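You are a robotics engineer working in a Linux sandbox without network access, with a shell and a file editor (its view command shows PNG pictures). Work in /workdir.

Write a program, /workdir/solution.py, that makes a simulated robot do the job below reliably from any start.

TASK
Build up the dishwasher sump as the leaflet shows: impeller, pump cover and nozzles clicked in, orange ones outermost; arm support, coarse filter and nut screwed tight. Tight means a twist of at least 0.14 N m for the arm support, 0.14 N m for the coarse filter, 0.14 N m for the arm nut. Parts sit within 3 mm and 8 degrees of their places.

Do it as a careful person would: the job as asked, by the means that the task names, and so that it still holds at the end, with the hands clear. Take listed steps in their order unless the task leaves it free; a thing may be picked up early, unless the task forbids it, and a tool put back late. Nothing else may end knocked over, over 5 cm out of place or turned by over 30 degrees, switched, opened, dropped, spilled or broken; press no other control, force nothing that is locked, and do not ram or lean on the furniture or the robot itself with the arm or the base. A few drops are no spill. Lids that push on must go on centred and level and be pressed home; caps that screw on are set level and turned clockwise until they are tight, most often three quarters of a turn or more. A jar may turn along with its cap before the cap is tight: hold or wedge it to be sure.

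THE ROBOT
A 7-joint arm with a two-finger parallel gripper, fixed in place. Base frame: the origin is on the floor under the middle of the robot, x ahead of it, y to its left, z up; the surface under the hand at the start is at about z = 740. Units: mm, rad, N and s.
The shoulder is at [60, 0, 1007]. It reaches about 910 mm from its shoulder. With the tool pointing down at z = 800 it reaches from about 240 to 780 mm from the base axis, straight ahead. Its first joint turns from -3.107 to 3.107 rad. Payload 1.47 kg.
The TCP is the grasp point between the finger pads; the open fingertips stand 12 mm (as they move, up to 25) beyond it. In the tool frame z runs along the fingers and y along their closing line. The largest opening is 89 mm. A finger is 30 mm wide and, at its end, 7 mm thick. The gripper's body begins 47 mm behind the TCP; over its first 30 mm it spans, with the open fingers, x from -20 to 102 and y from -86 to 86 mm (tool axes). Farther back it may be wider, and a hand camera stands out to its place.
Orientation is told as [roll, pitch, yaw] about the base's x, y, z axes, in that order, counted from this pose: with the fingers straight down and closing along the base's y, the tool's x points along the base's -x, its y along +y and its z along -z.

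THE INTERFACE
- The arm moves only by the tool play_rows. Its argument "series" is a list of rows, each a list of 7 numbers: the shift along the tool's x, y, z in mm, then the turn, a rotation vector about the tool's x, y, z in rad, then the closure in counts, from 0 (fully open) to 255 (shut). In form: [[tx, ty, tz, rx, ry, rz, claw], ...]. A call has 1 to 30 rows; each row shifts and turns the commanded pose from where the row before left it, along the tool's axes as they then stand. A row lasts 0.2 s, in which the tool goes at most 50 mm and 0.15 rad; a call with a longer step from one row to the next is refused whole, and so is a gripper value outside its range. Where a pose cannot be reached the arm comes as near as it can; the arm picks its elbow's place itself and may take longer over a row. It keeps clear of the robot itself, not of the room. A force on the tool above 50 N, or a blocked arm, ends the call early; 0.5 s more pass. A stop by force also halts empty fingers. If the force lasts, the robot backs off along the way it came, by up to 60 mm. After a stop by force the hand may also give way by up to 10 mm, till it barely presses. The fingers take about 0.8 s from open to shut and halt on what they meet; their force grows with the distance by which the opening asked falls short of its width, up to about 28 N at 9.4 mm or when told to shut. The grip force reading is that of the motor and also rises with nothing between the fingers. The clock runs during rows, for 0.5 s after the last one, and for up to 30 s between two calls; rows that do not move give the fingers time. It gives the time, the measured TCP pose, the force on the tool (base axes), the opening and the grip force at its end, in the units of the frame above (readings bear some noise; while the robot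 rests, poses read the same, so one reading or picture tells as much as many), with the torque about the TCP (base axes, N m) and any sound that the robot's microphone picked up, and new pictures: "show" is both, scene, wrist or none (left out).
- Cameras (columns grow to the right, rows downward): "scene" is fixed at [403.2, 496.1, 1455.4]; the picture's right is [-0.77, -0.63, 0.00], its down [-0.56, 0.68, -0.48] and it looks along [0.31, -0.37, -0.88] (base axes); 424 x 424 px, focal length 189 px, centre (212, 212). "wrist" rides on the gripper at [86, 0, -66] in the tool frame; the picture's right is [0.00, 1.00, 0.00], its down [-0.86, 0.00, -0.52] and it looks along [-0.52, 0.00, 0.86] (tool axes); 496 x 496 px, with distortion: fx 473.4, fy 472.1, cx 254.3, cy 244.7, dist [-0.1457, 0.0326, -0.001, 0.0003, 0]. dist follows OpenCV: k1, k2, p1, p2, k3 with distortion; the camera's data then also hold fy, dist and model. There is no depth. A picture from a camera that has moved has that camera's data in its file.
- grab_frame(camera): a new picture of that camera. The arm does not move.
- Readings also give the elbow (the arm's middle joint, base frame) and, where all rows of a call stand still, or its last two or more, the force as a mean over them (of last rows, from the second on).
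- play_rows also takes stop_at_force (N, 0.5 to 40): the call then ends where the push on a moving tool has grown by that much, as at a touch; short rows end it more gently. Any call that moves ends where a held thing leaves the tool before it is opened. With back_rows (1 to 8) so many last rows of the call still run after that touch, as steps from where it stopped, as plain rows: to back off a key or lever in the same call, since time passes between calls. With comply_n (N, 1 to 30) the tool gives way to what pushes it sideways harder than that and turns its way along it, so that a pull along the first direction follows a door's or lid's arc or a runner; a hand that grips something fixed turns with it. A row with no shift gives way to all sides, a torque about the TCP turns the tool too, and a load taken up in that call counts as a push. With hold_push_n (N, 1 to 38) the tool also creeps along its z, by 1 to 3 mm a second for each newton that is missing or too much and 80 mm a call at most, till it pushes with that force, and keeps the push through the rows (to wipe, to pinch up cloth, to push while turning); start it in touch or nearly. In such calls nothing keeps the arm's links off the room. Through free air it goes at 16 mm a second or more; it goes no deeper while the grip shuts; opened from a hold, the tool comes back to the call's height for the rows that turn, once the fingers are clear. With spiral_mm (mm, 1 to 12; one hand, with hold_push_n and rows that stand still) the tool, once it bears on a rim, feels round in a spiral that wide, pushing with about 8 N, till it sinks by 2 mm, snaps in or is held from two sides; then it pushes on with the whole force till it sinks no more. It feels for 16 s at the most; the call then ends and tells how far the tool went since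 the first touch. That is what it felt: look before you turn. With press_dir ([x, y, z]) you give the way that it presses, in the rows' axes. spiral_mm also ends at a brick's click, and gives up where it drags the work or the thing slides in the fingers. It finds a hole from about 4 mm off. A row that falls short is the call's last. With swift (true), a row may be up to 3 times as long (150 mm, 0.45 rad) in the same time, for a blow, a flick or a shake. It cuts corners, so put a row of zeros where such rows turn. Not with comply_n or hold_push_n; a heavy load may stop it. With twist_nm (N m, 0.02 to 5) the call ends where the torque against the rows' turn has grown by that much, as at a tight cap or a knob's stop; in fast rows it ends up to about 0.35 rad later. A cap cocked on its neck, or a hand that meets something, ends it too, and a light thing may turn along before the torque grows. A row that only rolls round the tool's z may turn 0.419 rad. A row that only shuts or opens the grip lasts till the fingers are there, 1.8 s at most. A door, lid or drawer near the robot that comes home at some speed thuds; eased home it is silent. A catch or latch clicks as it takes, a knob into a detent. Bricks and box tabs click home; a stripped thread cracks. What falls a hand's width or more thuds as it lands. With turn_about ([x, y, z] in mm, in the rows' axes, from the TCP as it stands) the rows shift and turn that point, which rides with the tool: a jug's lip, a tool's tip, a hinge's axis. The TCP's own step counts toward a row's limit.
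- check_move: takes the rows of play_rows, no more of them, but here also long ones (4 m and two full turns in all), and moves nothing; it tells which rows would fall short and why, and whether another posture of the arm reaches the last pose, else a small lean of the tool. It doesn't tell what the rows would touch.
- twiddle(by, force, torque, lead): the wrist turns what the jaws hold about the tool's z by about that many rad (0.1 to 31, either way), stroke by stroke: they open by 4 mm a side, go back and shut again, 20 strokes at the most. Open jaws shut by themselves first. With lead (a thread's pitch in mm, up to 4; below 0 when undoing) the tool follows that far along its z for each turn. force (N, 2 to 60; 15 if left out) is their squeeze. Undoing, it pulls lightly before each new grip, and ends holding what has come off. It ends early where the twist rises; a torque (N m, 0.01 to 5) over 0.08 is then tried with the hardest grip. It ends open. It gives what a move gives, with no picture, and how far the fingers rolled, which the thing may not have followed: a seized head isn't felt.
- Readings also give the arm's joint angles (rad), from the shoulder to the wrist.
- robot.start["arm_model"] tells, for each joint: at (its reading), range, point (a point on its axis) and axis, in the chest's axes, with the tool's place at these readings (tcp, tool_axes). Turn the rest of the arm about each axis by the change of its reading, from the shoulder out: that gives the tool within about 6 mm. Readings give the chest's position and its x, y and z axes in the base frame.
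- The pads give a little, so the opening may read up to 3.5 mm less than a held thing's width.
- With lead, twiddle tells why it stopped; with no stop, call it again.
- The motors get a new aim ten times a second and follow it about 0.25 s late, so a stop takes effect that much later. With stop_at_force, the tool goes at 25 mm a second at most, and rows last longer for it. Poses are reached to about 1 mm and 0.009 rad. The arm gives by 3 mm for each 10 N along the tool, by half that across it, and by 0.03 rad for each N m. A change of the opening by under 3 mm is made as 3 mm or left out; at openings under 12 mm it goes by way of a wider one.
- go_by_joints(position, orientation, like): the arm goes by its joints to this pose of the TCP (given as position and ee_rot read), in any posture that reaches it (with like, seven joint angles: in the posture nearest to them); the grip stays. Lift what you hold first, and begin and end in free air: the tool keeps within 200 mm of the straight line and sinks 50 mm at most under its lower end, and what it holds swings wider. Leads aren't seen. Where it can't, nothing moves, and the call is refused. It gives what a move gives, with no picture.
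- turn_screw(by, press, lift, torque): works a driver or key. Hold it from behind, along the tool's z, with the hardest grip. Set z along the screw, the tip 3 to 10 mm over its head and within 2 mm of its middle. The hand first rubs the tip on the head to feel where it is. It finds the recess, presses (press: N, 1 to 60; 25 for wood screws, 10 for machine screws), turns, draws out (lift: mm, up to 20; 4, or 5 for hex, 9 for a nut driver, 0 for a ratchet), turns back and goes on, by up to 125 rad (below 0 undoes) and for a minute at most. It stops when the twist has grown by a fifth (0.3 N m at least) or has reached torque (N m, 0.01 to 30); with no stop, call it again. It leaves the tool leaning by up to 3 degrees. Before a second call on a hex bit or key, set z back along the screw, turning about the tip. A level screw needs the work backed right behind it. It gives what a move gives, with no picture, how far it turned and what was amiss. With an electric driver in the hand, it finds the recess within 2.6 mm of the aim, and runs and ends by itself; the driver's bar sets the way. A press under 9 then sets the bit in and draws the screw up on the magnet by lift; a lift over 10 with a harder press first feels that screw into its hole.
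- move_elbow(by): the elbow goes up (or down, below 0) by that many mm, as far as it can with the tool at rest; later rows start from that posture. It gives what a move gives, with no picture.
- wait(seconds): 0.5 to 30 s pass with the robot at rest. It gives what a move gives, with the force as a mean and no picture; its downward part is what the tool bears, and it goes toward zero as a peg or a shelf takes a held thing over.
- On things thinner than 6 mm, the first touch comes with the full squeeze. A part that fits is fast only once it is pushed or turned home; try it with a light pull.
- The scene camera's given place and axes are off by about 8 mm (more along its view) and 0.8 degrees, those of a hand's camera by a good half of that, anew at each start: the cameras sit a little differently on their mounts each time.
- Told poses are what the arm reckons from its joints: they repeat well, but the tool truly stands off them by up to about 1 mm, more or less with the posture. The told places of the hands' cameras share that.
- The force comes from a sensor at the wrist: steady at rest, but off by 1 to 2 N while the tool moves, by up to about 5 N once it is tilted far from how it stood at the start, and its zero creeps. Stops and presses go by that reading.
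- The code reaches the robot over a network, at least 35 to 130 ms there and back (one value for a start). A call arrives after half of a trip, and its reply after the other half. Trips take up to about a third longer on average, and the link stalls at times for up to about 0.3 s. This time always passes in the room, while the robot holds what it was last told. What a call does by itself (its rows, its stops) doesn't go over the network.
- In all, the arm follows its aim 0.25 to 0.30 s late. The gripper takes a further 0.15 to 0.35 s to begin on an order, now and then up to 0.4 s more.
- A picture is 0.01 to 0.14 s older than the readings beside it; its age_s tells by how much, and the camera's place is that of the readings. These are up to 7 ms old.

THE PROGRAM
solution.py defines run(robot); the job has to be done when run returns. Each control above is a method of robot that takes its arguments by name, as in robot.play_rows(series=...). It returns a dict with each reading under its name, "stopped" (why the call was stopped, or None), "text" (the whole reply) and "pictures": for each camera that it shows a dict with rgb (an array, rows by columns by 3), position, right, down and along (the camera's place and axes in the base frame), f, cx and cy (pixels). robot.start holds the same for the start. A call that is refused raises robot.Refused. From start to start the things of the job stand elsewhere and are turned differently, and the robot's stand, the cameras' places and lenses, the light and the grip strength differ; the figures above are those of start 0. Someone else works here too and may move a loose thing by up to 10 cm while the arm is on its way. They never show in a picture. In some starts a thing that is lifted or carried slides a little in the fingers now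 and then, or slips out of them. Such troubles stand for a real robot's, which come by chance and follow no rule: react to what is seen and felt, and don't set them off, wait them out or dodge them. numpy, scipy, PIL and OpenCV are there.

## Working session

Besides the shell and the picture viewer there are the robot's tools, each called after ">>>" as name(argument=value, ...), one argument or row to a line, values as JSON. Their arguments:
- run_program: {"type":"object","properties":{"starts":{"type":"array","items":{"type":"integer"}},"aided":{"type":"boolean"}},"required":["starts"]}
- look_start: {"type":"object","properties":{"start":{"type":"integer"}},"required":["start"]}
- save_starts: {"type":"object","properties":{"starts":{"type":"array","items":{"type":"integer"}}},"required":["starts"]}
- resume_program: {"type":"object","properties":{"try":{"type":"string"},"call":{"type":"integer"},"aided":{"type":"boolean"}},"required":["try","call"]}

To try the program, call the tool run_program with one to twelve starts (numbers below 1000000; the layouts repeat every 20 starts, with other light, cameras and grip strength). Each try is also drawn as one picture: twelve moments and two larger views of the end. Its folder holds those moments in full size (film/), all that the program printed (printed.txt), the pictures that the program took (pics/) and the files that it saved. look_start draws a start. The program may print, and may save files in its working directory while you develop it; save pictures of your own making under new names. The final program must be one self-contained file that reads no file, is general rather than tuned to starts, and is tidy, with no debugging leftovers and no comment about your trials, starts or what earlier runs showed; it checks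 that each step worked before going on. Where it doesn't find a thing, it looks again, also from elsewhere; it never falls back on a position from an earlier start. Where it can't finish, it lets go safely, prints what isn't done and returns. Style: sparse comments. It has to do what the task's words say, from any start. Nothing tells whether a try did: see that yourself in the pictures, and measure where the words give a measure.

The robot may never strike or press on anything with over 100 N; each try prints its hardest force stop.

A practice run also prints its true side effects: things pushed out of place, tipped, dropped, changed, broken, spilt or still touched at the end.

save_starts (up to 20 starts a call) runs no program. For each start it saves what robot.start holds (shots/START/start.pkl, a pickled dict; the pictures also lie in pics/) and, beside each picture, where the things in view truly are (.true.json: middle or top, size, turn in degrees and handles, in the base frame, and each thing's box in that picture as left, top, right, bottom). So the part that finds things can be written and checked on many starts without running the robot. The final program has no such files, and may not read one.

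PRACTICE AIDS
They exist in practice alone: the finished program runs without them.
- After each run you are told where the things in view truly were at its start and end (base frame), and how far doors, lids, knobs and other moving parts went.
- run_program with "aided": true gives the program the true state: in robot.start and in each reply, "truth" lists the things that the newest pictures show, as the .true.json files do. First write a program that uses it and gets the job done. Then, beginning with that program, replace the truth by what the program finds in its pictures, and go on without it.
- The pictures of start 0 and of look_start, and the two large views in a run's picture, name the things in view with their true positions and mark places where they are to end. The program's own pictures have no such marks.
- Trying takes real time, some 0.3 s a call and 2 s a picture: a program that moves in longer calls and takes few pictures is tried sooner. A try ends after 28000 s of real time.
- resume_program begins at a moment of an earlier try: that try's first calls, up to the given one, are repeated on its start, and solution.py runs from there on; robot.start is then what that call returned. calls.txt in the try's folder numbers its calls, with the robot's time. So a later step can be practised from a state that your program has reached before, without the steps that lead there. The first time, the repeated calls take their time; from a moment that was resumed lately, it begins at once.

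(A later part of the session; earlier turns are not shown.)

```bash
cd /workdir/dev; cat src/f_plan.py
```

```text
MARGINS = np.array([0, 0.5, 1, 1, 2, 4, 5])
ROOMY = 25.0
FLATTEST = 1.29
SLIGHT_LEANS = tuple(np.radians(np.outer([10, 20, 30], [1, -1]).ravel()))
STEEP_LEANS = tuple(np.radians(np.outer([40, 50, 60, 70, 77, 85, 97, 110, 130, 150], [1, -1]).ravel()))


def hand_gap(points, width, most=ROOMY):
    """How far points, in tool axes, keep from the hand."""
    x, y, z = points[:, 0], np.abs(points[:, 1]), points[:, 2]
    for (low, high), margin in zip(hand_boxes(width), MARGINS):
        a, b = low - margin - most, high + margin + most
        near = (x > a[0]) & (x < b[0]) & (y > a[1]) & (y < b[1]) & (z > a[2]) & (z < b[2])
        if near.any():
            close = np.c_[x[near], y[near], z[near]]
            most = min(most, norm(close - np.clip(close, low, high), axis=1).min() - margin)
    return most


def hand_height(tool, width, boxes=None):
    """The height of the lowest corner of the hand, or of its first boxes."""
    up = tool.R[2] * [1, -np.sign(tool.R[2, 1]), 1]
    return tool.p[2] + ((hand_boxes(width) * up).min(1).sum(1) - 2 * MARGINS)[:boxes].min()


class Space:
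    """The room that some things and the table leave for the robot and its load."""

    def __init__(self, bodies, chain, level):
        self.points = np.vstack([body.skin() for body in bodies] + [chain.base])
        self.columns, self.tree = self.points.T.copy(), cKDTree(self.points)
        self.chain, self.level = chain, level

    def round_hand(self, tool, width):
        return hand_gap((tool.R.T @ self.columns).T - tool.p @ tool.R, width)

    def round_points(self, points, radii=0.0):
        distances = self.tree.query(points, distance_upper_bound=np.max(radii) + ROOMY)[0]
        return min(ROOMY, (distances - radii).min())

    def round_links(self, q):
        tool, _, joints = self.chain.forward(q)
        centres = np.vstack([[tool.back(d).p for d in (190, 230, 270)], np.linspace(joints[5], joints[3], 6)])
        radii = np.r_[np.full(3, 55), np.full(6, 80)]
        return min(self.round_points(centres, radii), (centres[:, 2] - radii).min() - self.level)

    def round_tool(self, tool, width, load):
        room = min(self.round_hand(tool, width), hand_height(tool, width) - self.level)
        if load is None:
            return room
        points = tool.out(load)
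        return min(room, self.round_points(points), points[:, 2].min() - self.level)

    def passable(self, poses, width, load):
        """Whether the hand and its load can go through the poses; near the ends they need less room."""
        ends = [(end, min(self.round_tool(end, width, load), 12)) for end in (poses[0], poses[-1])]
        for pose in poses[1:-1]:
            need = min(room - 1.5 + 0.2 * norm((pose.p - end.p)[:2]) + 15 * norm(rotvec(pose.R @ end.R.T))
                       for end, room in ends)
            if self.round_tool(pose, width, load) < min(need, 20):
                return False
        return True

    def reachable(self, poses, q):
        """Whether the arm can follow the poses from this posture."""
        for pose in poses:
            q = self.chain.solve(pose, q)
            if q is None or self.round_links(q) < -5:
                return False
        return True


class Hold(NamedTuple):
    """Where a part can be pinched: its width, between which heights and, unless it is round, across which bearing."""
    width: float
    low: float
    high: float
    across: float = None

    def opened(self, by):
        return min(self.width + by, OPEN)


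HOLDS = {
    'diverter disc': [Hold(18, 5.5, 15)],
    'check valve': [Hold(12, 11, 22)],
    'impeller': [Hold(14, 9.5, 17)],
    'pump cover': [Hold(46.8, 8.5, 23)],
    'arm support': [Hold(30, 22, 62), Hold(20, 64, 100), Hold(84, 1, 17)],
    'filter screen': [Hold(10, 4.5, 17, 0), Hold(52, 4.5, 17, np.pi / 2)],
    'fine filter': [Hold(80, 77.5, 86)],
    'coarse filter': [Hold(11, 87.5, 101, np.pi / 2), Hold(48, 5, 80)],
    'bearing ring': [Hold(36, 2, 10)],
    'spray arm': [Hold(48, 2, 16, np.pi / 2), Hold(38, 16.8, 20)],
    'blue nozzle': [Hold(17, 9.5, 16)],
    'orange nozzle': [Hold(17, 9.5, 16)],
    'thrust washer': [Hold(32, 1.8, 7.4)],
    'arm nut': [Hold(31.5, 2.5, 13)],
}


class Grasp(NamedTuple):
    cost: float
    hold: Hold
    lean: float
    opening: float
    tool: Pose


@functools.cache
def pad_places(name, hold, lean):
    """Tool poses on the part, with the camera toward its x, at which the pads bear well; the best come first."""
    R, tip, shape = hand(0, lean), fingertip(hold.width), SHAPES[name]
    skin = shape.skin @ turn(Z * (0 if hold.across is None else hold.across + np.pi / 2))
    line = np.linspace(Z * hold.low, Z * hold.high, 40)
    heights = np.arange(hold.low - 12 * bool(lean), hold.high + 12, max(1, (hold.high - hold.low) / 10))
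    places = []
    for height, aside in itertools.product(heights, np.arange(-12, 13, 2) if lean else [0]):
        tool = Pose([aside, 0, height], R).back(tip)
        x, _, z = tool.into(line).T
        touching = (np.abs(x) < 13) & (z < tip - 1.5 * bool(lean) + 0.1) & (z > tip - 28)
        length = touching.mean() * (hold.high - hold.low)
        high_enough = not shape.small or abs(lean) < FLATTEST or hand_height(tool, hold.width, 1) > hold.low - 1.5
        if length > min(4.5, 0.45 * (hold.high - hold.low)) and high_enough:
            cost = 8 / min(length, 22) + abs(x[touching].mean()) / 40 + abs(height - shape.height / 2) / 200
            places.append((cost, tool))
    return [(cost, tool) for cost, tool in sorted(places, key=lambda place: place[0])
            if all(hand_gap(tool.into(skin), hold.opened(by), 2) > 0.7 for by in (2, 14))]


def tipped(shape, grasp, pose):
    """How to let go of a part at a resting pose: the hand cannot lie flat, so a small part is left to right itself."""
    if not shape.small or pose.axis[2] < 0.98:
        return pose
    foot = shape.main.outline[1, 0]
    angle = np.clip(abs(grasp.lean) - FLATTEST, 0, 0.6 * np.arctan(foot / shape.skin[:, 2].mean()))
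    return pose @ Pose(Z * foot * np.sin(angle), turn(-np.sign(grasp.lean) * angle * grasp.tool.R[:, 1]))


class Planner:
    """Chooses grasps on a body, and places for it on the table."""

    def __init__(self, body, space, chart, shunned):
        self.body, self.space, self.chart, self.chain, self.shunned = body, space, chart, space.chain, shunned

    def access(self, tool, width):
        """The cost of coming to this pose along the tool's axis, and the posture there; None if it is barred."""
        room = self.space.round_hand(tool, width)
        q = self.chain.solve(tool) if room > 1 else None
        if q is None or self.space.round_links(q) < 0 or any(self.chain.solve(near, q) is None
                                                             for near in (tool.back(80), tool + Z * 45)):
            return None
        room = min(room, *(self.space.round_hand(tool.back(d), width) for d in (22, 45)))
        wrist_reach = norm((tool.back(Chain.WRIST + 60).p - self.chain.base)[:2])
        strain = (ramp(abs(q[6]), 2.2, 2.9) + ramp(q[3], 0.9, 0.45) + ramp(q[3], 2.85, 3.05) + ramp(abs(q[4]), 1.5, 3)
                  + ramp(q[5], -1.2, -1.55) + 0.04 * abs(q[6]) + 2 * ramp(wrist_reach, 330, 170))
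        failures = sum(norm(tool.p - bad.p) < 25 and norm(rotvec(tool.R.T @ bad.R)) < 0.4 for bad in self.shunned)
        if room > 1 and failures < 2:
            return 5 / min(room, 15) + between(tool.axis, -Z) ** 2 + strain + 2 * failures, q
        return None

    def blindness(self, tool, pose):
        """How far other things are in the way when the camera looks at the body from over the grasp."""
        sight = np.linspace(pose.out(self.body.shape.middle), tool.back(55).out(CAMERA.p), 24)[2:]
        return ramp(self.space.round_points(sight), 12, 4)

    def grasps(self, leans, pose=None, holds=None):
        """The grasps that can be reached, cheapest first."""
        pose, name, found = pose or self.body.pose, self.body.name, []
        for hold, lean in itertools.product(holds or HOLDS[name], leans):
            keyed = hold.across is not None
            for heading in hold.across + np.array([-0.5, 0.5]) * np.pi if keyed else np.radians(range(0, 360, 15)):
                frame = Pose(R=turn(Z * heading))
                if (pose.R @ frame.R @ hand(0, lean))[2, 2] > -0.35:
                    continue
                cost, tool = next(((cost, frame @ tool) for cost, tool in pad_places(name, hold, lean)
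                                   if self.above_table(pose @ frame @ tool, hold)), (0, None))
                if not tool or hand_gap(tool.into(self.body.shape.skin), hold.opened(7), 2) < 0.5:
                    continue
                narrow = self.space.round_hand(pose @ tool, hold.opened(14)) < 5
                opening = hold.opened(7 if narrow else 14)
                access = self.access(pose @ tool, opening)
                if access:
                    cost += access[0] + 0.5 * (narrow + HOLDS[name].index(hold)) + 3 * self.blindness(pose @ tool, pose)
                    found.append(Grasp(cost, hold, lean, opening, tool))
        return sorted(found, key=lambda grasp: grasp.cost)

    def above_table(self, tool, hold):
        return all(hand_height(tool, hold.opened(by)) > self.space.level + 1.5 for by in (0, 14))

    def places(self, grasp, poses, bias=0.0):
        """(cost, pose) for those poses that the body can be brought to in this grasp; bias favours a low last joint."""
        options = []
        for pose in poses:
            tool = tipped(self.body.shape, grasp, pose) @ grasp.tool
            access = self.above_table(tool, grasp.hold) and self.access(tool, grasp.hold.opened(8))
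            if access:
                options.append((access[0] + bias * access[1][6], pose))
        return sorted(options, key=lambda option: option[0])

    def spots(self):
        """Bare places within easy reach, roomy and near ones first."""
        low, high = self.chart.table.min(0), self.chart.table.max(0)
        grid = np.mgrid[low[0]:high[0]:20, low[1]:high[1]:20].reshape(2, -1).T
        reach = norm(grid - self.chain.base[:2], axis=1)
        room = np.minimum(cKDTree(self.space.points[:, :2]).query(grid)[0], [self.chart.inset(spot) - 15 for spot in grid])
        cost = (norm(grid - self.body.middle[:2], axis=1) / 400 + np.abs(reach - 490) / 200
                - np.minimum(room, self.body.shape.radius + 55) / 25)
        chosen = []
        for i in np.argsort(cost):
            if 290 < reach[i] < 660 and room[i] > 30 and all(norm(grid[i] - spot) > 45 for spot in chosen):
                chosen.append(grid[i])
        return chosen[:14]

    def rests(self, spot, like):
        """Poses at the spot, tilted like the given one, in which the body keeps clear of the rest."""
        shape = self.body.shape
        first = like + np.r_[spot - like.out(shape.middle)[:2], 0]
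        poses = [first.turned(turn(Z * yaw), np.r_[spot, 0]) for yaw in np.radians(range(0, 360, 20))]
        return [pose for pose in poses if self.space.round_points(pose.out(shape.skin[::3])) > 15
                and min(self.chart.inset(point) for point in pose.out(shape.skin[::len(shape.skin) // 30])) > 12]

    def transfer(self, grasps, upright, leans, holds=None):
        """A grasp, and a pose on the table to bring the body to, from which it can be taken with one of the leans."""
        rests = [self.rests(spot, Pose(Z * self.space.level) if upright else self.body.pose) for spot in self.spots()]
        kinds = {(grasp.hold, grasp.lean): grasp for grasp in grasps[::-1] if not upright or abs(grasp.lean) < 1.8}
        plans = []
        for grasp in sorted(kinds.values(), key=lambda grasp: grasp.cost):
            for rank, poses in enumerate(rests):
                places = self.places(grasp, poses)[:1 if upright else None]
                found = [(grasp.cost + cost + then.cost + 0.1 * rank, grasp, pose) for cost, pose in places
                         for then in self.grasps(leans, pose, holds)[:1]]
                plans += found
                if found:
                    break
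            if len(plans) > 3:
                break
        return min(plans, key=lambda plan: plan[0], default=(None,))[1:]

    def direct(self, seats, leans, holds):
        """A grasp in which the body can go straight to one of its seats."""
        grasps = self.grasps(leans, holds=holds)[:12 if self.body.shape.period or len(leans) > 1 else 1]
        plans = [(grasp.cost + cost, grasp) for grasp in grasps for cost, _ in self.places(grasp, seats)]
        return min(plans, key=lambda plan: plan[0], default=(0, None))[1]

    def route(self, seats):
        """The next grasp, and the pose on the table where the body first has to go, if any."""
        large = self.body.shape.radius > 100
        holds = HOLDS[self.body.name][:None if large else 1]
        if self.body.pose.axis[2] > 0.98:
            grasp = self.direct(seats, (0, *SLIGHT_LEANS) if large else (0,), holds)
            if grasp:
                return grasp, None
        grasps = self.grasps((0, *SLIGHT_LEANS, *STEEP_LEANS))
        righting = STEEP_LEANS[10:14:2] if self.body.shape.small else STEEP_LEANS[4:10:2]
        plan = self.transfer(grasps, True, (0,), holds) or self.transfer(grasps, False, righting)
        if not plan:
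            raise Trouble(f'there is no way to take the {self.body.name}')
        return plan
```

```bash
cd /workdir/dev; cat src/g_work.py
```

```text
THINGS = [name for name in SHAPES if not name.endswith(' nozzle')] + ['blue nozzle'] * 4 + ['orange nozzle'] * 2


class Barred(Trouble):
    """There is no free way to a pose."""


class Bench:
    """The robot at its table: it gets about, and keeps track of where things are."""

    def __init__(self, robot):
        self.arm, self.eye = Arm(robot), Eye()
        self.chain, self.level = self.arm.chain, TABLE
        self.held = self.chart = self.wood = None
        self.shunned, self.last_seen = [], {}

    def named(self, name):
        return [body for body in self.eye.bodies if body.name == name]

    def forget(self, body):
        self.eye.bodies.remove(body)
        self.last_seen[body.name] = body.middle

    def space(self, *without):
        return Space([body for body in self.eye.bodies if body not in (self.held, *without)], self.chain, self.level)

    def planner(self, body):
        return Planner(body, self.space(body), self.chart, self.shunned)

    def look(self, reply=None):
        if not (reply and reply.get('pictures')):
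            reply = self.arm.play([], 1, show='wrist')
        return View(reply['pictures']['wrist'], self.arm.pose, self.arm.width, self.eye)

    def ways(self, goal):
        """Lists of polar waypoints from here to the goal, short ones first."""
        here, there = self.chain.polar(self.arm.aim), self.chain.polar(goal)
        yield here, there
        top = min(max(here[2], there[2]), self.level + 330)
        for rise, pull in (0, 0), (30, 0), (70, 0), (30, 50), (120, 0), (70, 110), (130, 110), (0, 200), (200, 200):
            up, over = (np.r_[end[0] + np.clip(470 - end[0], -pull, pull), end[1], top + rise, end[3:]] for end in (here, there))
            yield from ((here, over, there), (here, up, there), (here, up, over, there))
            if pull > 100:
                yield here, up, up * [1, 1, 1, 0, 0, 1], over * [1, 1, 1, 0, 0, 1], over, there

    def travel(self, *goals):
        """Takes the tool to the first of the goals that a free way leads to; gives its number and the view from there."""
        load = self.held and self.held.local.out(self.held.shape.skin[::4])
        space = self.space()
        goals = [(i, goal) for i, goal in enumerate(goals) if self.chain.solve(goal) is not None]
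        for attempt in range(2 * bool(goals)):
            if attempt:
                self.unwind(space, load)
            for i, goal, way in ((i, goal, way) for i, goal in goals for way in self.ways(goal)):
                legs = [self.chain.arc(a, b) for a, b in zip(way, way[1:]) if np.abs(a - b).max() > 1e-6]
                poses = [self.arm.aim] + sum(legs, [])
                if space.passable(poses, self.arm.width, load) and space.reachable(poses[2::2], self.arm.q):
                    log('way', len(way), way[1][2], self.arm.q)  #dev
                    reply = self.check(self.arm.follow(sum((leg[1::2] + leg[-1:] for leg in legs), []), 1, show='wrist'))
                    if norm(self.arm.pose.p - goal.p) < 6 and norm(rotvec(self.arm.pose.R.T @ goal.R)) < 0.04:
                        log('landed', self.arm.pose.p - self.arm.aim.p)  #dev
                        self.arm.settle()
                        return i, self.look(reply)
                    break
        raise Barred('the way is barred')

    def unwind(self, space, load):
        """Brings the arm to a plain posture high above the table."""
        log('unwind', self.arm.q)  #dev
        here = self.chain.polar(self.arm.pose)
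        for rise, pull in (250, 200), (180, 100), (100, 0):
            up = np.r_[here[0] + np.clip(470 - here[0], -pull, pull), here[1], min(here[2] + rise, self.level + 380), here[3:]]
            poses = [self.arm.aim] + self.chain.arc(here, up)
            if space.passable(poses, self.arm.width, load):
                self.check(self.arm.follow(poses[2::2]))
                break
        plain = self.chain.solve(self.chain.placed(np.r_[470, here[1], self.level + 340, 0, 0, np.clip(here[5], -2, 2)]))
        shares = np.linspace(0, 1, 25)[:, None]
        for raised in (0, 0.3, 0.6):
            path = self.arm.q + shares * (plain - self.arm.q) + np.sin(np.pi * shares) * raised * np.array([0, -1, 0, -1, 0, 0, 0])
            tools = [self.chain.forward(q)[0] for q in path]
            if min(min(space.round_tool(tool, self.arm.width, load), space.round_links(q)) for tool, q in zip(tools, path)) > 20:
                for hops in ([24], [12, 24], range(4, 25, 4))[bool(raised):]:
                    with contextlib.suppress(Refusal):
                        for i in hops:
                            self.check(self.arm.jump(tools[i], path[i]))
                        return

    @staticmethod
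    def check(reply):
        if reply['stopped']:
            raise Trouble(f'a move was {reply["stopped"]}')
        return reply

    def views_from(self, choices):
        """A view for each list of poses that holds one within reach."""
        views = []
        for poses in choices:
            with contextlib.suppress(Barred):
                views.append(self.travel(*poses)[1])
        return views

    def over(self, reach, angle, height, lean):
        """The tool's pose for a picture from above a spot on the table."""
        R = hand(angle, lean)
        return Pose(self.chain.base + reach * flat(angle) + Z * (self.level + height) - R @ CAMERA.p, R)

    def survey(self, shift=0.0):
        """Pictures of the whole table."""
        rings = (430, 0.35, range(100, -60, -38)), (690, 0.543, range(-56, 110, 26))
        return self.views_from([self.over(reach, np.radians(angle + shift), 490, lean)]
                               for reach, lean, angles in rings for angle in angles)

    def look_round(self, spot):
        """Pictures of the table round a spot, which the fingers leave free."""
        reach, angle = self.chain.polar(Pose(spot))[:2]
        return self.views_from([self.over(far, angle + aside / far, height, np.clip(0.45 + np.arctan((reach - far) / height), 0, 0.9))
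                                for height, far in ((380, np.clip(reach, 400, 700)), (420, np.clip(reach, 480, 620)))]
                               for aside in (-45, 45))

    def calibrate(self, sump, survey):
        """Measures the sump from all round, and with it the camera's mount and the table's height."""
        way = bearing(sump.middle - self.chain.base)
        spot = self.chain.base + flat(way) * min(norm((sump.middle - self.chain.base)[:2]), 590) + Z * self.level
        views = self.views_from([Pose(spot + Z * height, hand(way + angle))] for height, angles in
                                ((290, (0,)), (250, (-1.6, 1.6)), (160, (2.4, 0.8, -0.8, -2.4))) for angle in angles)
        if len(views) < 4:
            return
        moves = np.array([slide(X, 25), slide(Y, 25), spin(Z, 0.15)])
        pose, _ = self.eye.fit(sump, views[:1], moves, fine=[slide(Z, 15)])
        pose, _ = self.eye.refine(sump, pose + Z * (self.level - pose.p[2]), views[:3], moves, 14, True)
        pose, _ = self.eye.refine(sump, pose, views, moves, 5, True)
        views += [view for view in survey if len(self.eye.outline(sump, pose, view)) > 200]
        sump.pose, share = self.eye.refine(sump, pose, views, np.array([*moves, slide(Z, 3)]), 3, True)
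        log('calibrated', sump.pose.p, sump.pose.yaw, share, self.eye.mount.p, rotvec(self.eye.mount.R) * 200)  #dev
        if share > 0.45:
            self.level, self.eye.calibrated = sump.pose.p[2], True

    def missing(self):
        names = list(THINGS)
        for body in self.eye.bodies:
            names.remove(body.name)
        return names

    def explore(self):
        """Finds the sump, and then all else."""
        self.arm.move(self.arm.pose + Z * max(0, self.level + 380 - self.arm.pose.p[2]), 45, 0)
        for shift in (0, 12, -9):
            self.eye.bodies, self.eye.mount = [], Pose()
            views = self.survey(shift)
            self.wood = table_tint(views)
            self.chart = Chart(views, self.wood, self.level)
            self.chart.find(self.eye, ['sump', 'leaflet'])
            for sump in self.named('sump'):
                self.calibrate(sump, views)
            if self.eye.calibrated:
                self.eye.bodies = self.named('sump')
                self.chart = Chart(views, self.wood, self.level)
                self.chart.find(self.eye, self.missing())
                log('missing', self.missing())  #dev
                return
        raise Trouble('the sump was not found')

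    def search(self, name):
        """Looks for a thing that is not where it was: round that place, then all over the table."""
        near = self.last_seen.pop(name, None)
        for shift in (None, 13, -6)[near is None:]:
            views = self.look_round(near) if shift is None else self.survey(shift)
            found = views and Chart(views, self.wood, self.level, self.chart.table).find(self.eye, [name])
            log('search', name, shift, near, found and found[0].middle)  #dev
            if found:
                return found[0]
        raise Trouble(f'the {name} was not found')

    def measure(self, body, view):
        """Fits a body that rests on the table; tells whether it is there."""
        shape, poses = body.shape, [body.pose]
        if len(self.eye.outline(body, body.pose, view)) < 25:
            return True
        if shape.small:
            poses += [shape.resting(body.middle, yaw, tilt, self.level) for tilt in shape.tilts
                      for yaw in np.arange(0, 6.2 if tilt else 0.1, np.pi / 4)]
        fits = [self.eye.fit(body, [view], loose_moves(shape, pose, 7, min(12 / shape.radius, 0.45)), pose) for pose in poses]
        pose, share = max(fits, key=lambda fit: fit[1])
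        if shape.period and shape.radius < 70:
            pose, share = self.eye.fit(body, [view], [spin(pose.axis, shape.period / 2)], pose, loose_moves(shape, pose, 3, 0.1))
        report('measure', self, body, pose, share, view)  #dev
        if share > 0.3:
            body.pose = pose
        return share > 0.3


class Handler(Bench):
    """Picks parts up, measures them in the fingers and puts them down."""

    @staticmethod
    def hover_distance(body, grasp):
        depth = fingertip(grasp.opening) - grasp.tool.into(body.shape.skin)[:, 2].min()
        return np.clip(depth + 16, 45, 80)

    def pick(self, body, grasp):
        """Takes the body up; tells False if it has to be planned for anew."""
        before = self.origin = body.pose
        tool = before @ grasp.tool
        self.arm.grip(grasp.opening)
        self.shunned.append(tool)
        if not self.measure(body, self.travel(tool.back(self.hover_distance(body, grasp)))[1]):
            self.forget(body)
            return False
        if norm(body.pose.out(grasp.tool.p) - tool.p) > 5 or norm(rotvec(before.R.T @ body.pose.R)) > 0.12:
            self.shunned.pop()
            return False
        self.close_on(body, grasp)
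        self.shunned.pop()
        probe(self, 'closed')  #dev
        self.check(self.arm.move(self.arm.pose + Z * 40, 15, 0))
        return True

    def close_on(self, body, grasp):
        tool, distance = body.pose @ grasp.tool, self.hover_distance(body, grasp)
        self.arm.move(tool.back(distance - 14), rest=0)
        blocked = self.arm.move(tool, 10, stop_at_force=9)['stopped']
        if not blocked:
            self.arm.grip(0)
        if blocked or abs(self.arm.width + 0.5 - grasp.hold.width) > 3.5:
            self.arm.grip(grasp.opening)
            self.arm.move(tool.back(distance))
            raise Trouble(f'the fingers did not close on the {body.name}')
        self.held, self.grasp = body, grasp
        body.ride(self.arm)
        body.local = body.local + -body.local.out(Z * grasp.hold.high)[1] * Y

    def measure_load(self, view):
        """Fits the held body, which may have slid or turned between the pads; a small change is the likelier one."""
        body, (x, y, z) = self.held, self.arm.pose.R.T
        fine = [slide(y, 1)] + [spin(body.pose.axis, 0.03)] * bool(body.shape.period)
        tip = spin(y, 0.2) + slide(np.cross(y, body.middle - self.arm.pose.back(-15).p), 0.2)
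        fits = []
        for moves in [slide(x, 2)], [slide(z, 9), tip], [slide(x, 7), slide(z, 9), spin(y, 0.2)]:
            pose, share = self.eye.fit(body, [view], moves, fine=fine)
            report(('still', 'sunk', 'slid')[len(fits)], self, body, pose, share, view)  #dev
            shift = np.abs((pose.out(body.shape.middle) - body.middle) @ self.arm.pose.R)
            change = shift @ [0.03 if self.grasp.lean else 0.07, 0, 0.02] + 0.6 * between(pose.axis, body.pose.axis)
            fits.append((share - change, pose))
        log('load', [round(fit[0], 2) for fit in fits])  #dev
        body.pose = max(fits, key=lambda fit: fit[0])[1]

    def release(self, by=8):
        body, self.held = self.held, None
        body.ride(None)
        self.arm.grip(self.grasp.hold.opened(by))
        self.arm.move(self.arm.pose.back(self.hover_distance(body, self.grasp)), 15, 0)

    def put_down(self, *poses):
        """Sets the held body on the table in the first of the poses that it can be brought to."""
        body = self.held
        goals = [tipped(body.shape, self.grasp, pose) for pose in poses]
        i, view = self.travel(*((goal + Z * 35) @ body.local.inverse() for goal in goals))
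        self.measure_load(view)
        tool = goals[i] @ body.local.inverse()
        self.check(self.arm.move(tool + Z * 12, rest=0))
        self.arm.move(tool + Z * -5, 3, stop_at_force=3)
        log('put down', body.pose.p - poses[i].p)  #dev
        self.release(10)
        body.pose = poses[i]

    def holding(self):
        """Whether the fingers still hold their load; a lost one will be looked for."""
        if self.held:
            self.arm.play([], 3)
            if self.arm.width < self.grasp.hold.width - 5:
                self.held.ride(None)
                self.forget(self.held)
                log('LOST', self.held.name, self.held.middle)  #dev
                self.held = None
        return bool(self.held)

    def set_aside(self):
        """Empties the hand: what it holds goes back where it came from, or to another bare place."""
        if self.holding():
            body = self.held
            self.arm.move(self.arm.pose + Z * np.clip(self.level + 170 - body.pose.p[2], 0, 110), 12, 0)
            planner = self.planner(body)
            rests = [pose for spot in planner.spots()[:3] for _, pose in planner.places(self.grasp, planner.rests(spot, self.origin))[:1]]
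            self.put_down(*rests, self.origin)
```

```bash
cd /workdir/dev; cat src/h_job.py
```

```text
class Step(NamedTuple):
    """A part, its seat on its base and how far it goes in. From its catch on, it clicks in by force or is screwed."""
    part: str
    seat: tuple
    travel: float
    catch: float = 0.0
    force: float = 0.0
    pitch: float = 0.0
    base: str = 'sump'


STEPS = [
    Step('diverter disc', (*NECK, 36.2), 14),
    Step('check valve', (*DRAIN, 34.2), 8),
    Step('impeller', (*PUMP, 36.2), 11, 1.1, force=20),
    Step('pump cover', (*PUMP, 36.2), 18, 1.1, force=20),
    Step('arm support', (*NECK, 42.8), 11, 6, pitch=3),
    Step('filter screen', (0, 0, 66), 91),
    Step('fine filter', (*WELL, 4.4), 76),
    Step('coarse filter', (*WELL, 8), 83, 4, pitch=4),
    Step('bearing ring', (*NECK, 106), 51),
    Step('spray arm', (*NECK, 116), 41),
    *(Step('orange nozzle' if jet == JETS[-1] else 'blue nozzle', (side * jet, 0, 9), 7, 7, force=12, base='spray arm')
      for side in (-1, 1) for jet in JETS),
    Step('thrust washer', (*NECK, 136), 21),
    Step('arm nut', (*NECK, 144.3), 12.5, 7.7, pitch=1.25),
]
TIGHT = 0.21


class Job(Handler):
    """Goes through the leaflet's steps."""

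    def __init__(self, robot):
        super().__init__(robot)
        self.done = 0

    @property
    def sump(self):
        return self.named('sump')[0]

    def seats(self, step):
        period = SHAPES[step.part].period if not step.pitch else 0
        place = self.named(step.base)[0].pose.out(np.array(step.seat, float))
        return [Pose(place, turn(Z * (self.sump.pose.yaw + angle))) for angle in np.arange(0, 6.2, period or np.pi / 12)]

    def loose_part(self, name):
        parts = [body for body in self.named(name) if body.carrier is None]
        return min(parts, key=lambda body: norm(body.middle - self.arm.pose.p)) if parts else self.search(name)

    def fetch(self, step):
        """Gets the part into the fingers the right way up, by way of the table if need be."""
        for _ in range(6):
            body = self.search(step.part) if step.part in self.last_seen else self.loose_part(step.part)
            grasp, rest = self.planner(body).route(self.seats(step))
            log('route', body.name, body.middle, grasp.hold, np.degrees(grasp.lean), grasp.cost, rest and rest.p)  #dev
            if self.pick(body, grasp):
                if rest is None:
                    return body
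                self.put_down(rest)
        raise Trouble(f'the {step.part} could not be taken up')

    def fit_sump(self, view):
        """Measures the sump, which may have crept; tells whether it is there."""
        sump = self.sump
        if len(self.eye.outline(sump, sump.pose, view)) < 60:
            log('sump hidden')  #dev
            return True
        for reach, least in (1.2, 0.6), (5, 0.5), (14, 0.42):
            pose, share = self.eye.fit(sump, [view], [slide(X, reach), slide(Y, reach), spin(Z, reach / 120)])
            report('base', self, sump, pose, share, view)  #dev
            if share > least:
                sump.pose = pose
                return True
        return False

    def find_sump(self):
        """Finds the sump after it was moved; what is mounted in it goes along."""
        sump = self.sump
        mounted = [body for body in self.eye.bodies if body.carrier not in (None, self.arm)]
        self.eye.bodies = [body for body in self.eye.bodies if body not in mounted]
        self.forget(sump)
        try:
            found = self.search('sump')
            self.eye.bodies.remove(found)
            sump.pose = found.pose
        finally:
            self.eye.bodies += [sump, *mounted]

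    def fit_spray_arm(self, view):
        """Measures how the spray arm has turned and tipped on its spindle."""
        body = self.named('spray arm')[0]
        tip, shifts = spin(body.pose.R[:, 1], 0.05), [slide(X, 1), slide(Y, 1)]
        for moves, fine, least in (([spin(Z, 0.12), tip], shifts, 0.5), ([spin(Z, 0.1), *np.multiply(shifts, 5)], [tip], 0.5),
                                   ([spin(Z, 0.8), tip], shifts, 0.35)):
            pose, share = self.eye.fit(body, [view], moves, fine=[*fine, slide(Z, 0.7)])
            report('base', self, body, pose, share, view)  #dev
            if share > least:
                body.pose = pose
                return
        raise Trouble('the spray arm is not where it should be')

    def bring(self, body, step):
        """Takes the held part over its seat and measures both; gives the seat."""
        base = self.named(step.base)[0]
        for _ in range(3):
            places = self.planner(body).places(self.grasp, self.seats(step), 0.5 * bool(step.pitch))
            seats = [seat for _, seat in places[:4]]
            i, view = self.travel(*((seat + Z * (step.travel + 25)) @ body.local.inverse() for seat in seats))
            local = base.pose.inverse() @ seats[i]
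            self.measure_load(view)
            if self.fit_sump(view):
                if step.base == 'spray arm':
                    self.fit_spray_arm(view)
                return base.pose @ local
            self.find_sump()
        raise Trouble('the sump is not where it should be')

    def lower(self, body, goal, step):
        """Lets the part down until it bears at the goal; it feels for the opening if it lands on a rim."""
        tool = goal @ body.local.inverse()
        self.check(self.arm.move(tool + Z * (step.travel - step.catch + 6), 10, 0))
        for attempt in range(3):
            if attempt:
                self.arm.play([], 5, hold_push_n=9, spiral_mm=4, press_dir=(-Z @ self.arm.pose.R).tolist())
                tool = self.arm.pose + Z * min(goal.p[2] - body.pose.p[2], 0)
            touched = self.arm.move(tool + Z * -5, 4, stop_at_force=4)['stopped']
            log('contact', body.pose.p - goal.p)  #dev
            if not touched or not self.holding():
                break
            if body.pose.p[2] < goal.p[2] + 1.6 or self.slid_to(body, goal):
                return
        raise Trouble(f'the {body.name} did not go in')

    def slid_to(self, body, goal):
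        """Whether the part, having slid in the fingers, is at the goal although the hand is not."""
        view, moves = self.look(), [slide(X, 1.2), slide(Y, 1.2)]
        here = self.eye.fit(body, [view], moves)
        there = self.eye.fit(body, [view], moves, goal)
        report('here', self, body, *here, view)  #dev
        report('there', self, body, *there, view)  #dev
        if there[1] > max(here[1] + 0.1, 0.4):
            body.pose = there[0]
            return True
        return False

    def slide_in(self, body, seat):
        """Lands a nozzle beside its hole and slides it there, as a touch on the rim would set the spray arm spinning."""
        outward = flat(bearing(seat.p - self.named('spray arm')[0].pose.p))
        tool = seat @ body.local.inverse() + 8 * outward
        self.check(self.arm.move(tool + Z * 12, 10, 1))
        if not self.arm.move(tool + Z * -12, 3, stop_at_force=3)['stopped'] or not self.holding():
            raise Trouble(f'the {body.name} did not meet the spray arm')
        log('contact', body.pose.p - seat.p)  #dev
        self.arm.move(self.arm.pose + (seat.p - outward - body.pose.p) * [1, 1, 0], 1.2, 1)
        log('slid', body.pose.p - seat.p)  #dev

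    def push(self, force):
        """Pushes down, leaning inward as the arm gives outward; tells whether a snap was heard."""
        way = 0.13 * flat(bearing(self.chain.base - self.arm.pose.p)) - Z
        self.arm.move(self.arm.pose + 30 * way, 1.2, 0, stop_at_force=force)
        return 'snap' in self.arm.heard

    def press(self, body, step):
        """Pushes the part, harder and harder, until it snaps in."""
        if not any(self.push(step.force * share) for share in (0.5, 0.7, 1, 1.4)):
            raise Trouble(f'the {body.name} did not click in')

    def wind(self, seat, angle, pitch, **options):
        """Turns clockwise round the seat and down along its thread, with a light push."""
        start = self.arm.aim + Z * (self.arm.pose.p[2] - self.arm.aim.p[2] - 1.8)
        angles = np.linspace(0, angle, int(angle / 0.08) + 2)[1:]
        poses = [start.turned(turn(-Z * a), seat.p) + Z * (-pitch * a / (2 * np.pi)) for a in angles]
        stopped = self.arm.follow(poses, 0, **options)['stopped']
        if self.arm.width < self.grasp.hold.width - 5:
            raise Trouble(f'the fingers lost the {self.held.name}')
        return stopped

    def screw(self, body, seat, step):
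        """Turns the part, stroke by stroke, until it is tight."""
        self.arm.play([], 2)
        slack = self.arm.twist
        for _ in range(int(8 + 5 * step.catch / step.pitch)):
            if self.arm.q[6] > 2.3:
                self.regrip(body, seat)
            stopped = self.wind(seat, min(2.4 - self.arm.q[6], 2.3), step.pitch, twist_nm=0.12)
            log('screw', self.arm.q[6], body.pose.p - seat.p, self.arm.twist - slack)  #dev
            for _ in range(14 if stopped or self.arm.twist > slack + 0.1 else 0):
                self.wind(seat, 0.04, step.pitch)
                log('tighten', self.arm.q[6], body.pose.p - seat.p, self.arm.twist - slack)  #dev
                if self.arm.twist > slack + TIGHT:
                    return
        raise Trouble(f'the {body.name} did not get tight')

    def regrip(self, body, seat):
        """Lets go of the part, turns back and takes it again, centred on its seat."""
        keyed = bool(body.shape.period)
        back = np.pi if keyed else 4.3
        body.ride(None)
        body.pose = Pose([*seat.p[:2], max(body.pose.p[2], seat.p[2])], turn(Z * body.pose.yaw))
        tool = Pose(body.pose.out(self.grasp.tool.p), turn(Z * back) @ swing(self.arm.pose.axis, -Z) @ self.arm.pose.R)
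        self.arm.grip(self.grasp.hold.opened(46 if keyed else 10))
        self.arm.move(Pose(tool.p, self.arm.pose.R), rest=0)
        self.arm.play(np.tile([0, 0, 0, 0, 0, -back / 12], (12, 1)), 1)
        self.arm.settle()
        self.arm.move(tool, rest=1)
        self.arm.grip(0)
        body.ride(self.arm)
        probe(self, 'regrip')  #dev

    def insert(self, body, step):
        base = self.named(step.base)[0]
        seat = self.bring(body, step)
        self.arm.heard = ''
        if step.base == 'spray arm':
            self.slide_in(body, seat)
        else:
            self.lower(body, seat + Z * step.catch, step)
        if step.force:
            self.press(body, step)
        if step.pitch:
            self.screw(body, seat, step)
            seat = seat.turned(turn(Z * (body.pose.yaw - seat.yaw)), seat.p)
        log('in', body.pose.p - seat.p)  #dev
        self.release()
        body.pose, body.fast = seat, bool(step.pitch)
        body.ride(base)
        seated(self, body)  #dev

    def turn_spray_arm(self, yaw):
        """Turns the spray arm on its spindle."""
        body = self.named('spray arm')[0]
        space = self.space(body, *(other for other in self.eye.bodies if other.carrier is body))
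        angle = wrap(yaw - body.pose.yaw)
        for grasp, by in itertools.product(self.planner(body).grasps((0,)), (angle, angle - np.sign(angle) * 2 * np.pi)):
            tool = body.pose @ grasp.tool
            poses = [tool.turned(turn(Z * a), body.pose.p) for a in np.linspace(0, by, 28)]
            tips = np.vstack([pose.out(grasp.tool.into(np.outer([-156, 156], X) + 25 * Z)) for pose in poses])
            if (space.reachable(poses, self.chain.solve(tool)) and space.round_points(tips) > 12
                    and min(space.round_hand(pose, grasp.opening) for pose in poses) > 2):
                break
        else:
            raise Trouble('there is no room to turn the spray arm')
        self.arm.grip(grasp.opening)
        view = self.travel(tool.back(self.hover_distance(body, grasp)))[1]
        self.fit_sump(view)
        self.fit_spray_arm(view)
        self.close_on(body, grasp)
        by += wrap(yaw - body.pose.yaw - by)
        self.arm.follow([self.arm.aim.turned(turn(Z * a), body.pose.p) for a in np.linspace(0, by, int(abs(by) / 0.1) + 2)[1:]])
        self.release()
        body.ride(self.sump)

    def carry_out(self, step):
        if step.base == 'spray arm':
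            yaw = self.sump.pose.yaw + np.pi * (step.seat[0] > 0)
            body = self.named('spray arm')[0]
            if not any(other.carrier is body for other in self.eye.bodies):
                body.pose = body.pose.turned(turn(Z * np.pi * round(wrap(yaw - body.pose.yaw) / np.pi)), body.middle)
            if abs(wrap(yaw - body.pose.yaw)) > 0.3:
                self.turn_spray_arm(yaw)
        self.insert(self.fetch(step), step)

    def finish(self):
        """Sets the spray arm along the sump, and takes the hand away."""
        body = self.named('spray arm')[0]
        self.arm.move(self.arm.pose + Z * 60, rest=0)
        self.fit_spray_arm(self.look())
        if abs(wrap(body.pose.yaw - self.sump.pose.yaw, np.pi)) > 0.06:
            self.turn_spray_arm(body.pose.yaw + wrap(self.sump.pose.yaw - body.pose.yaw, np.pi))
        self.arm.move(self.arm.pose + Z * (self.level + 330 - self.arm.pose.p[2]))

    def persist(self, action, *arguments):
        """Tries an action several times, each time from an empty hand."""
        for tries_left in reversed(range(4)):
            try:
                self.set_aside()
                return action(*arguments)
            except Trouble as trouble:
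                log('TROUBLE', trouble)  #dev
                if not tries_left:
                    raise

    def work(self):
        self.explore()
        while self.done < len(STEPS):
            checkpoint(self)  #dev
            self.persist(self.carry_out, STEPS[self.done])
            self.done += 1
        checkpoint(self)  #dev
        self.persist(self.finish)

    def give_up(self, trouble):
        with contextlib.suppress(Trouble):
            self.set_aside()
        self.arm.grip(OPEN)
        self.arm.move(self.arm.pose + Z * 80)
        print(f'Stopped, as {trouble}. Not done:', ', '.join(step.part for step in STEPS[self.done:]) or 'the last check')


def run(robot):
    robot = patched(robot)  #dev
    job = Job(robot)
    resume(job)  #dev
    try:
        job.work()
    except Trouble as trouble:
        job.give_up(trouble)
```

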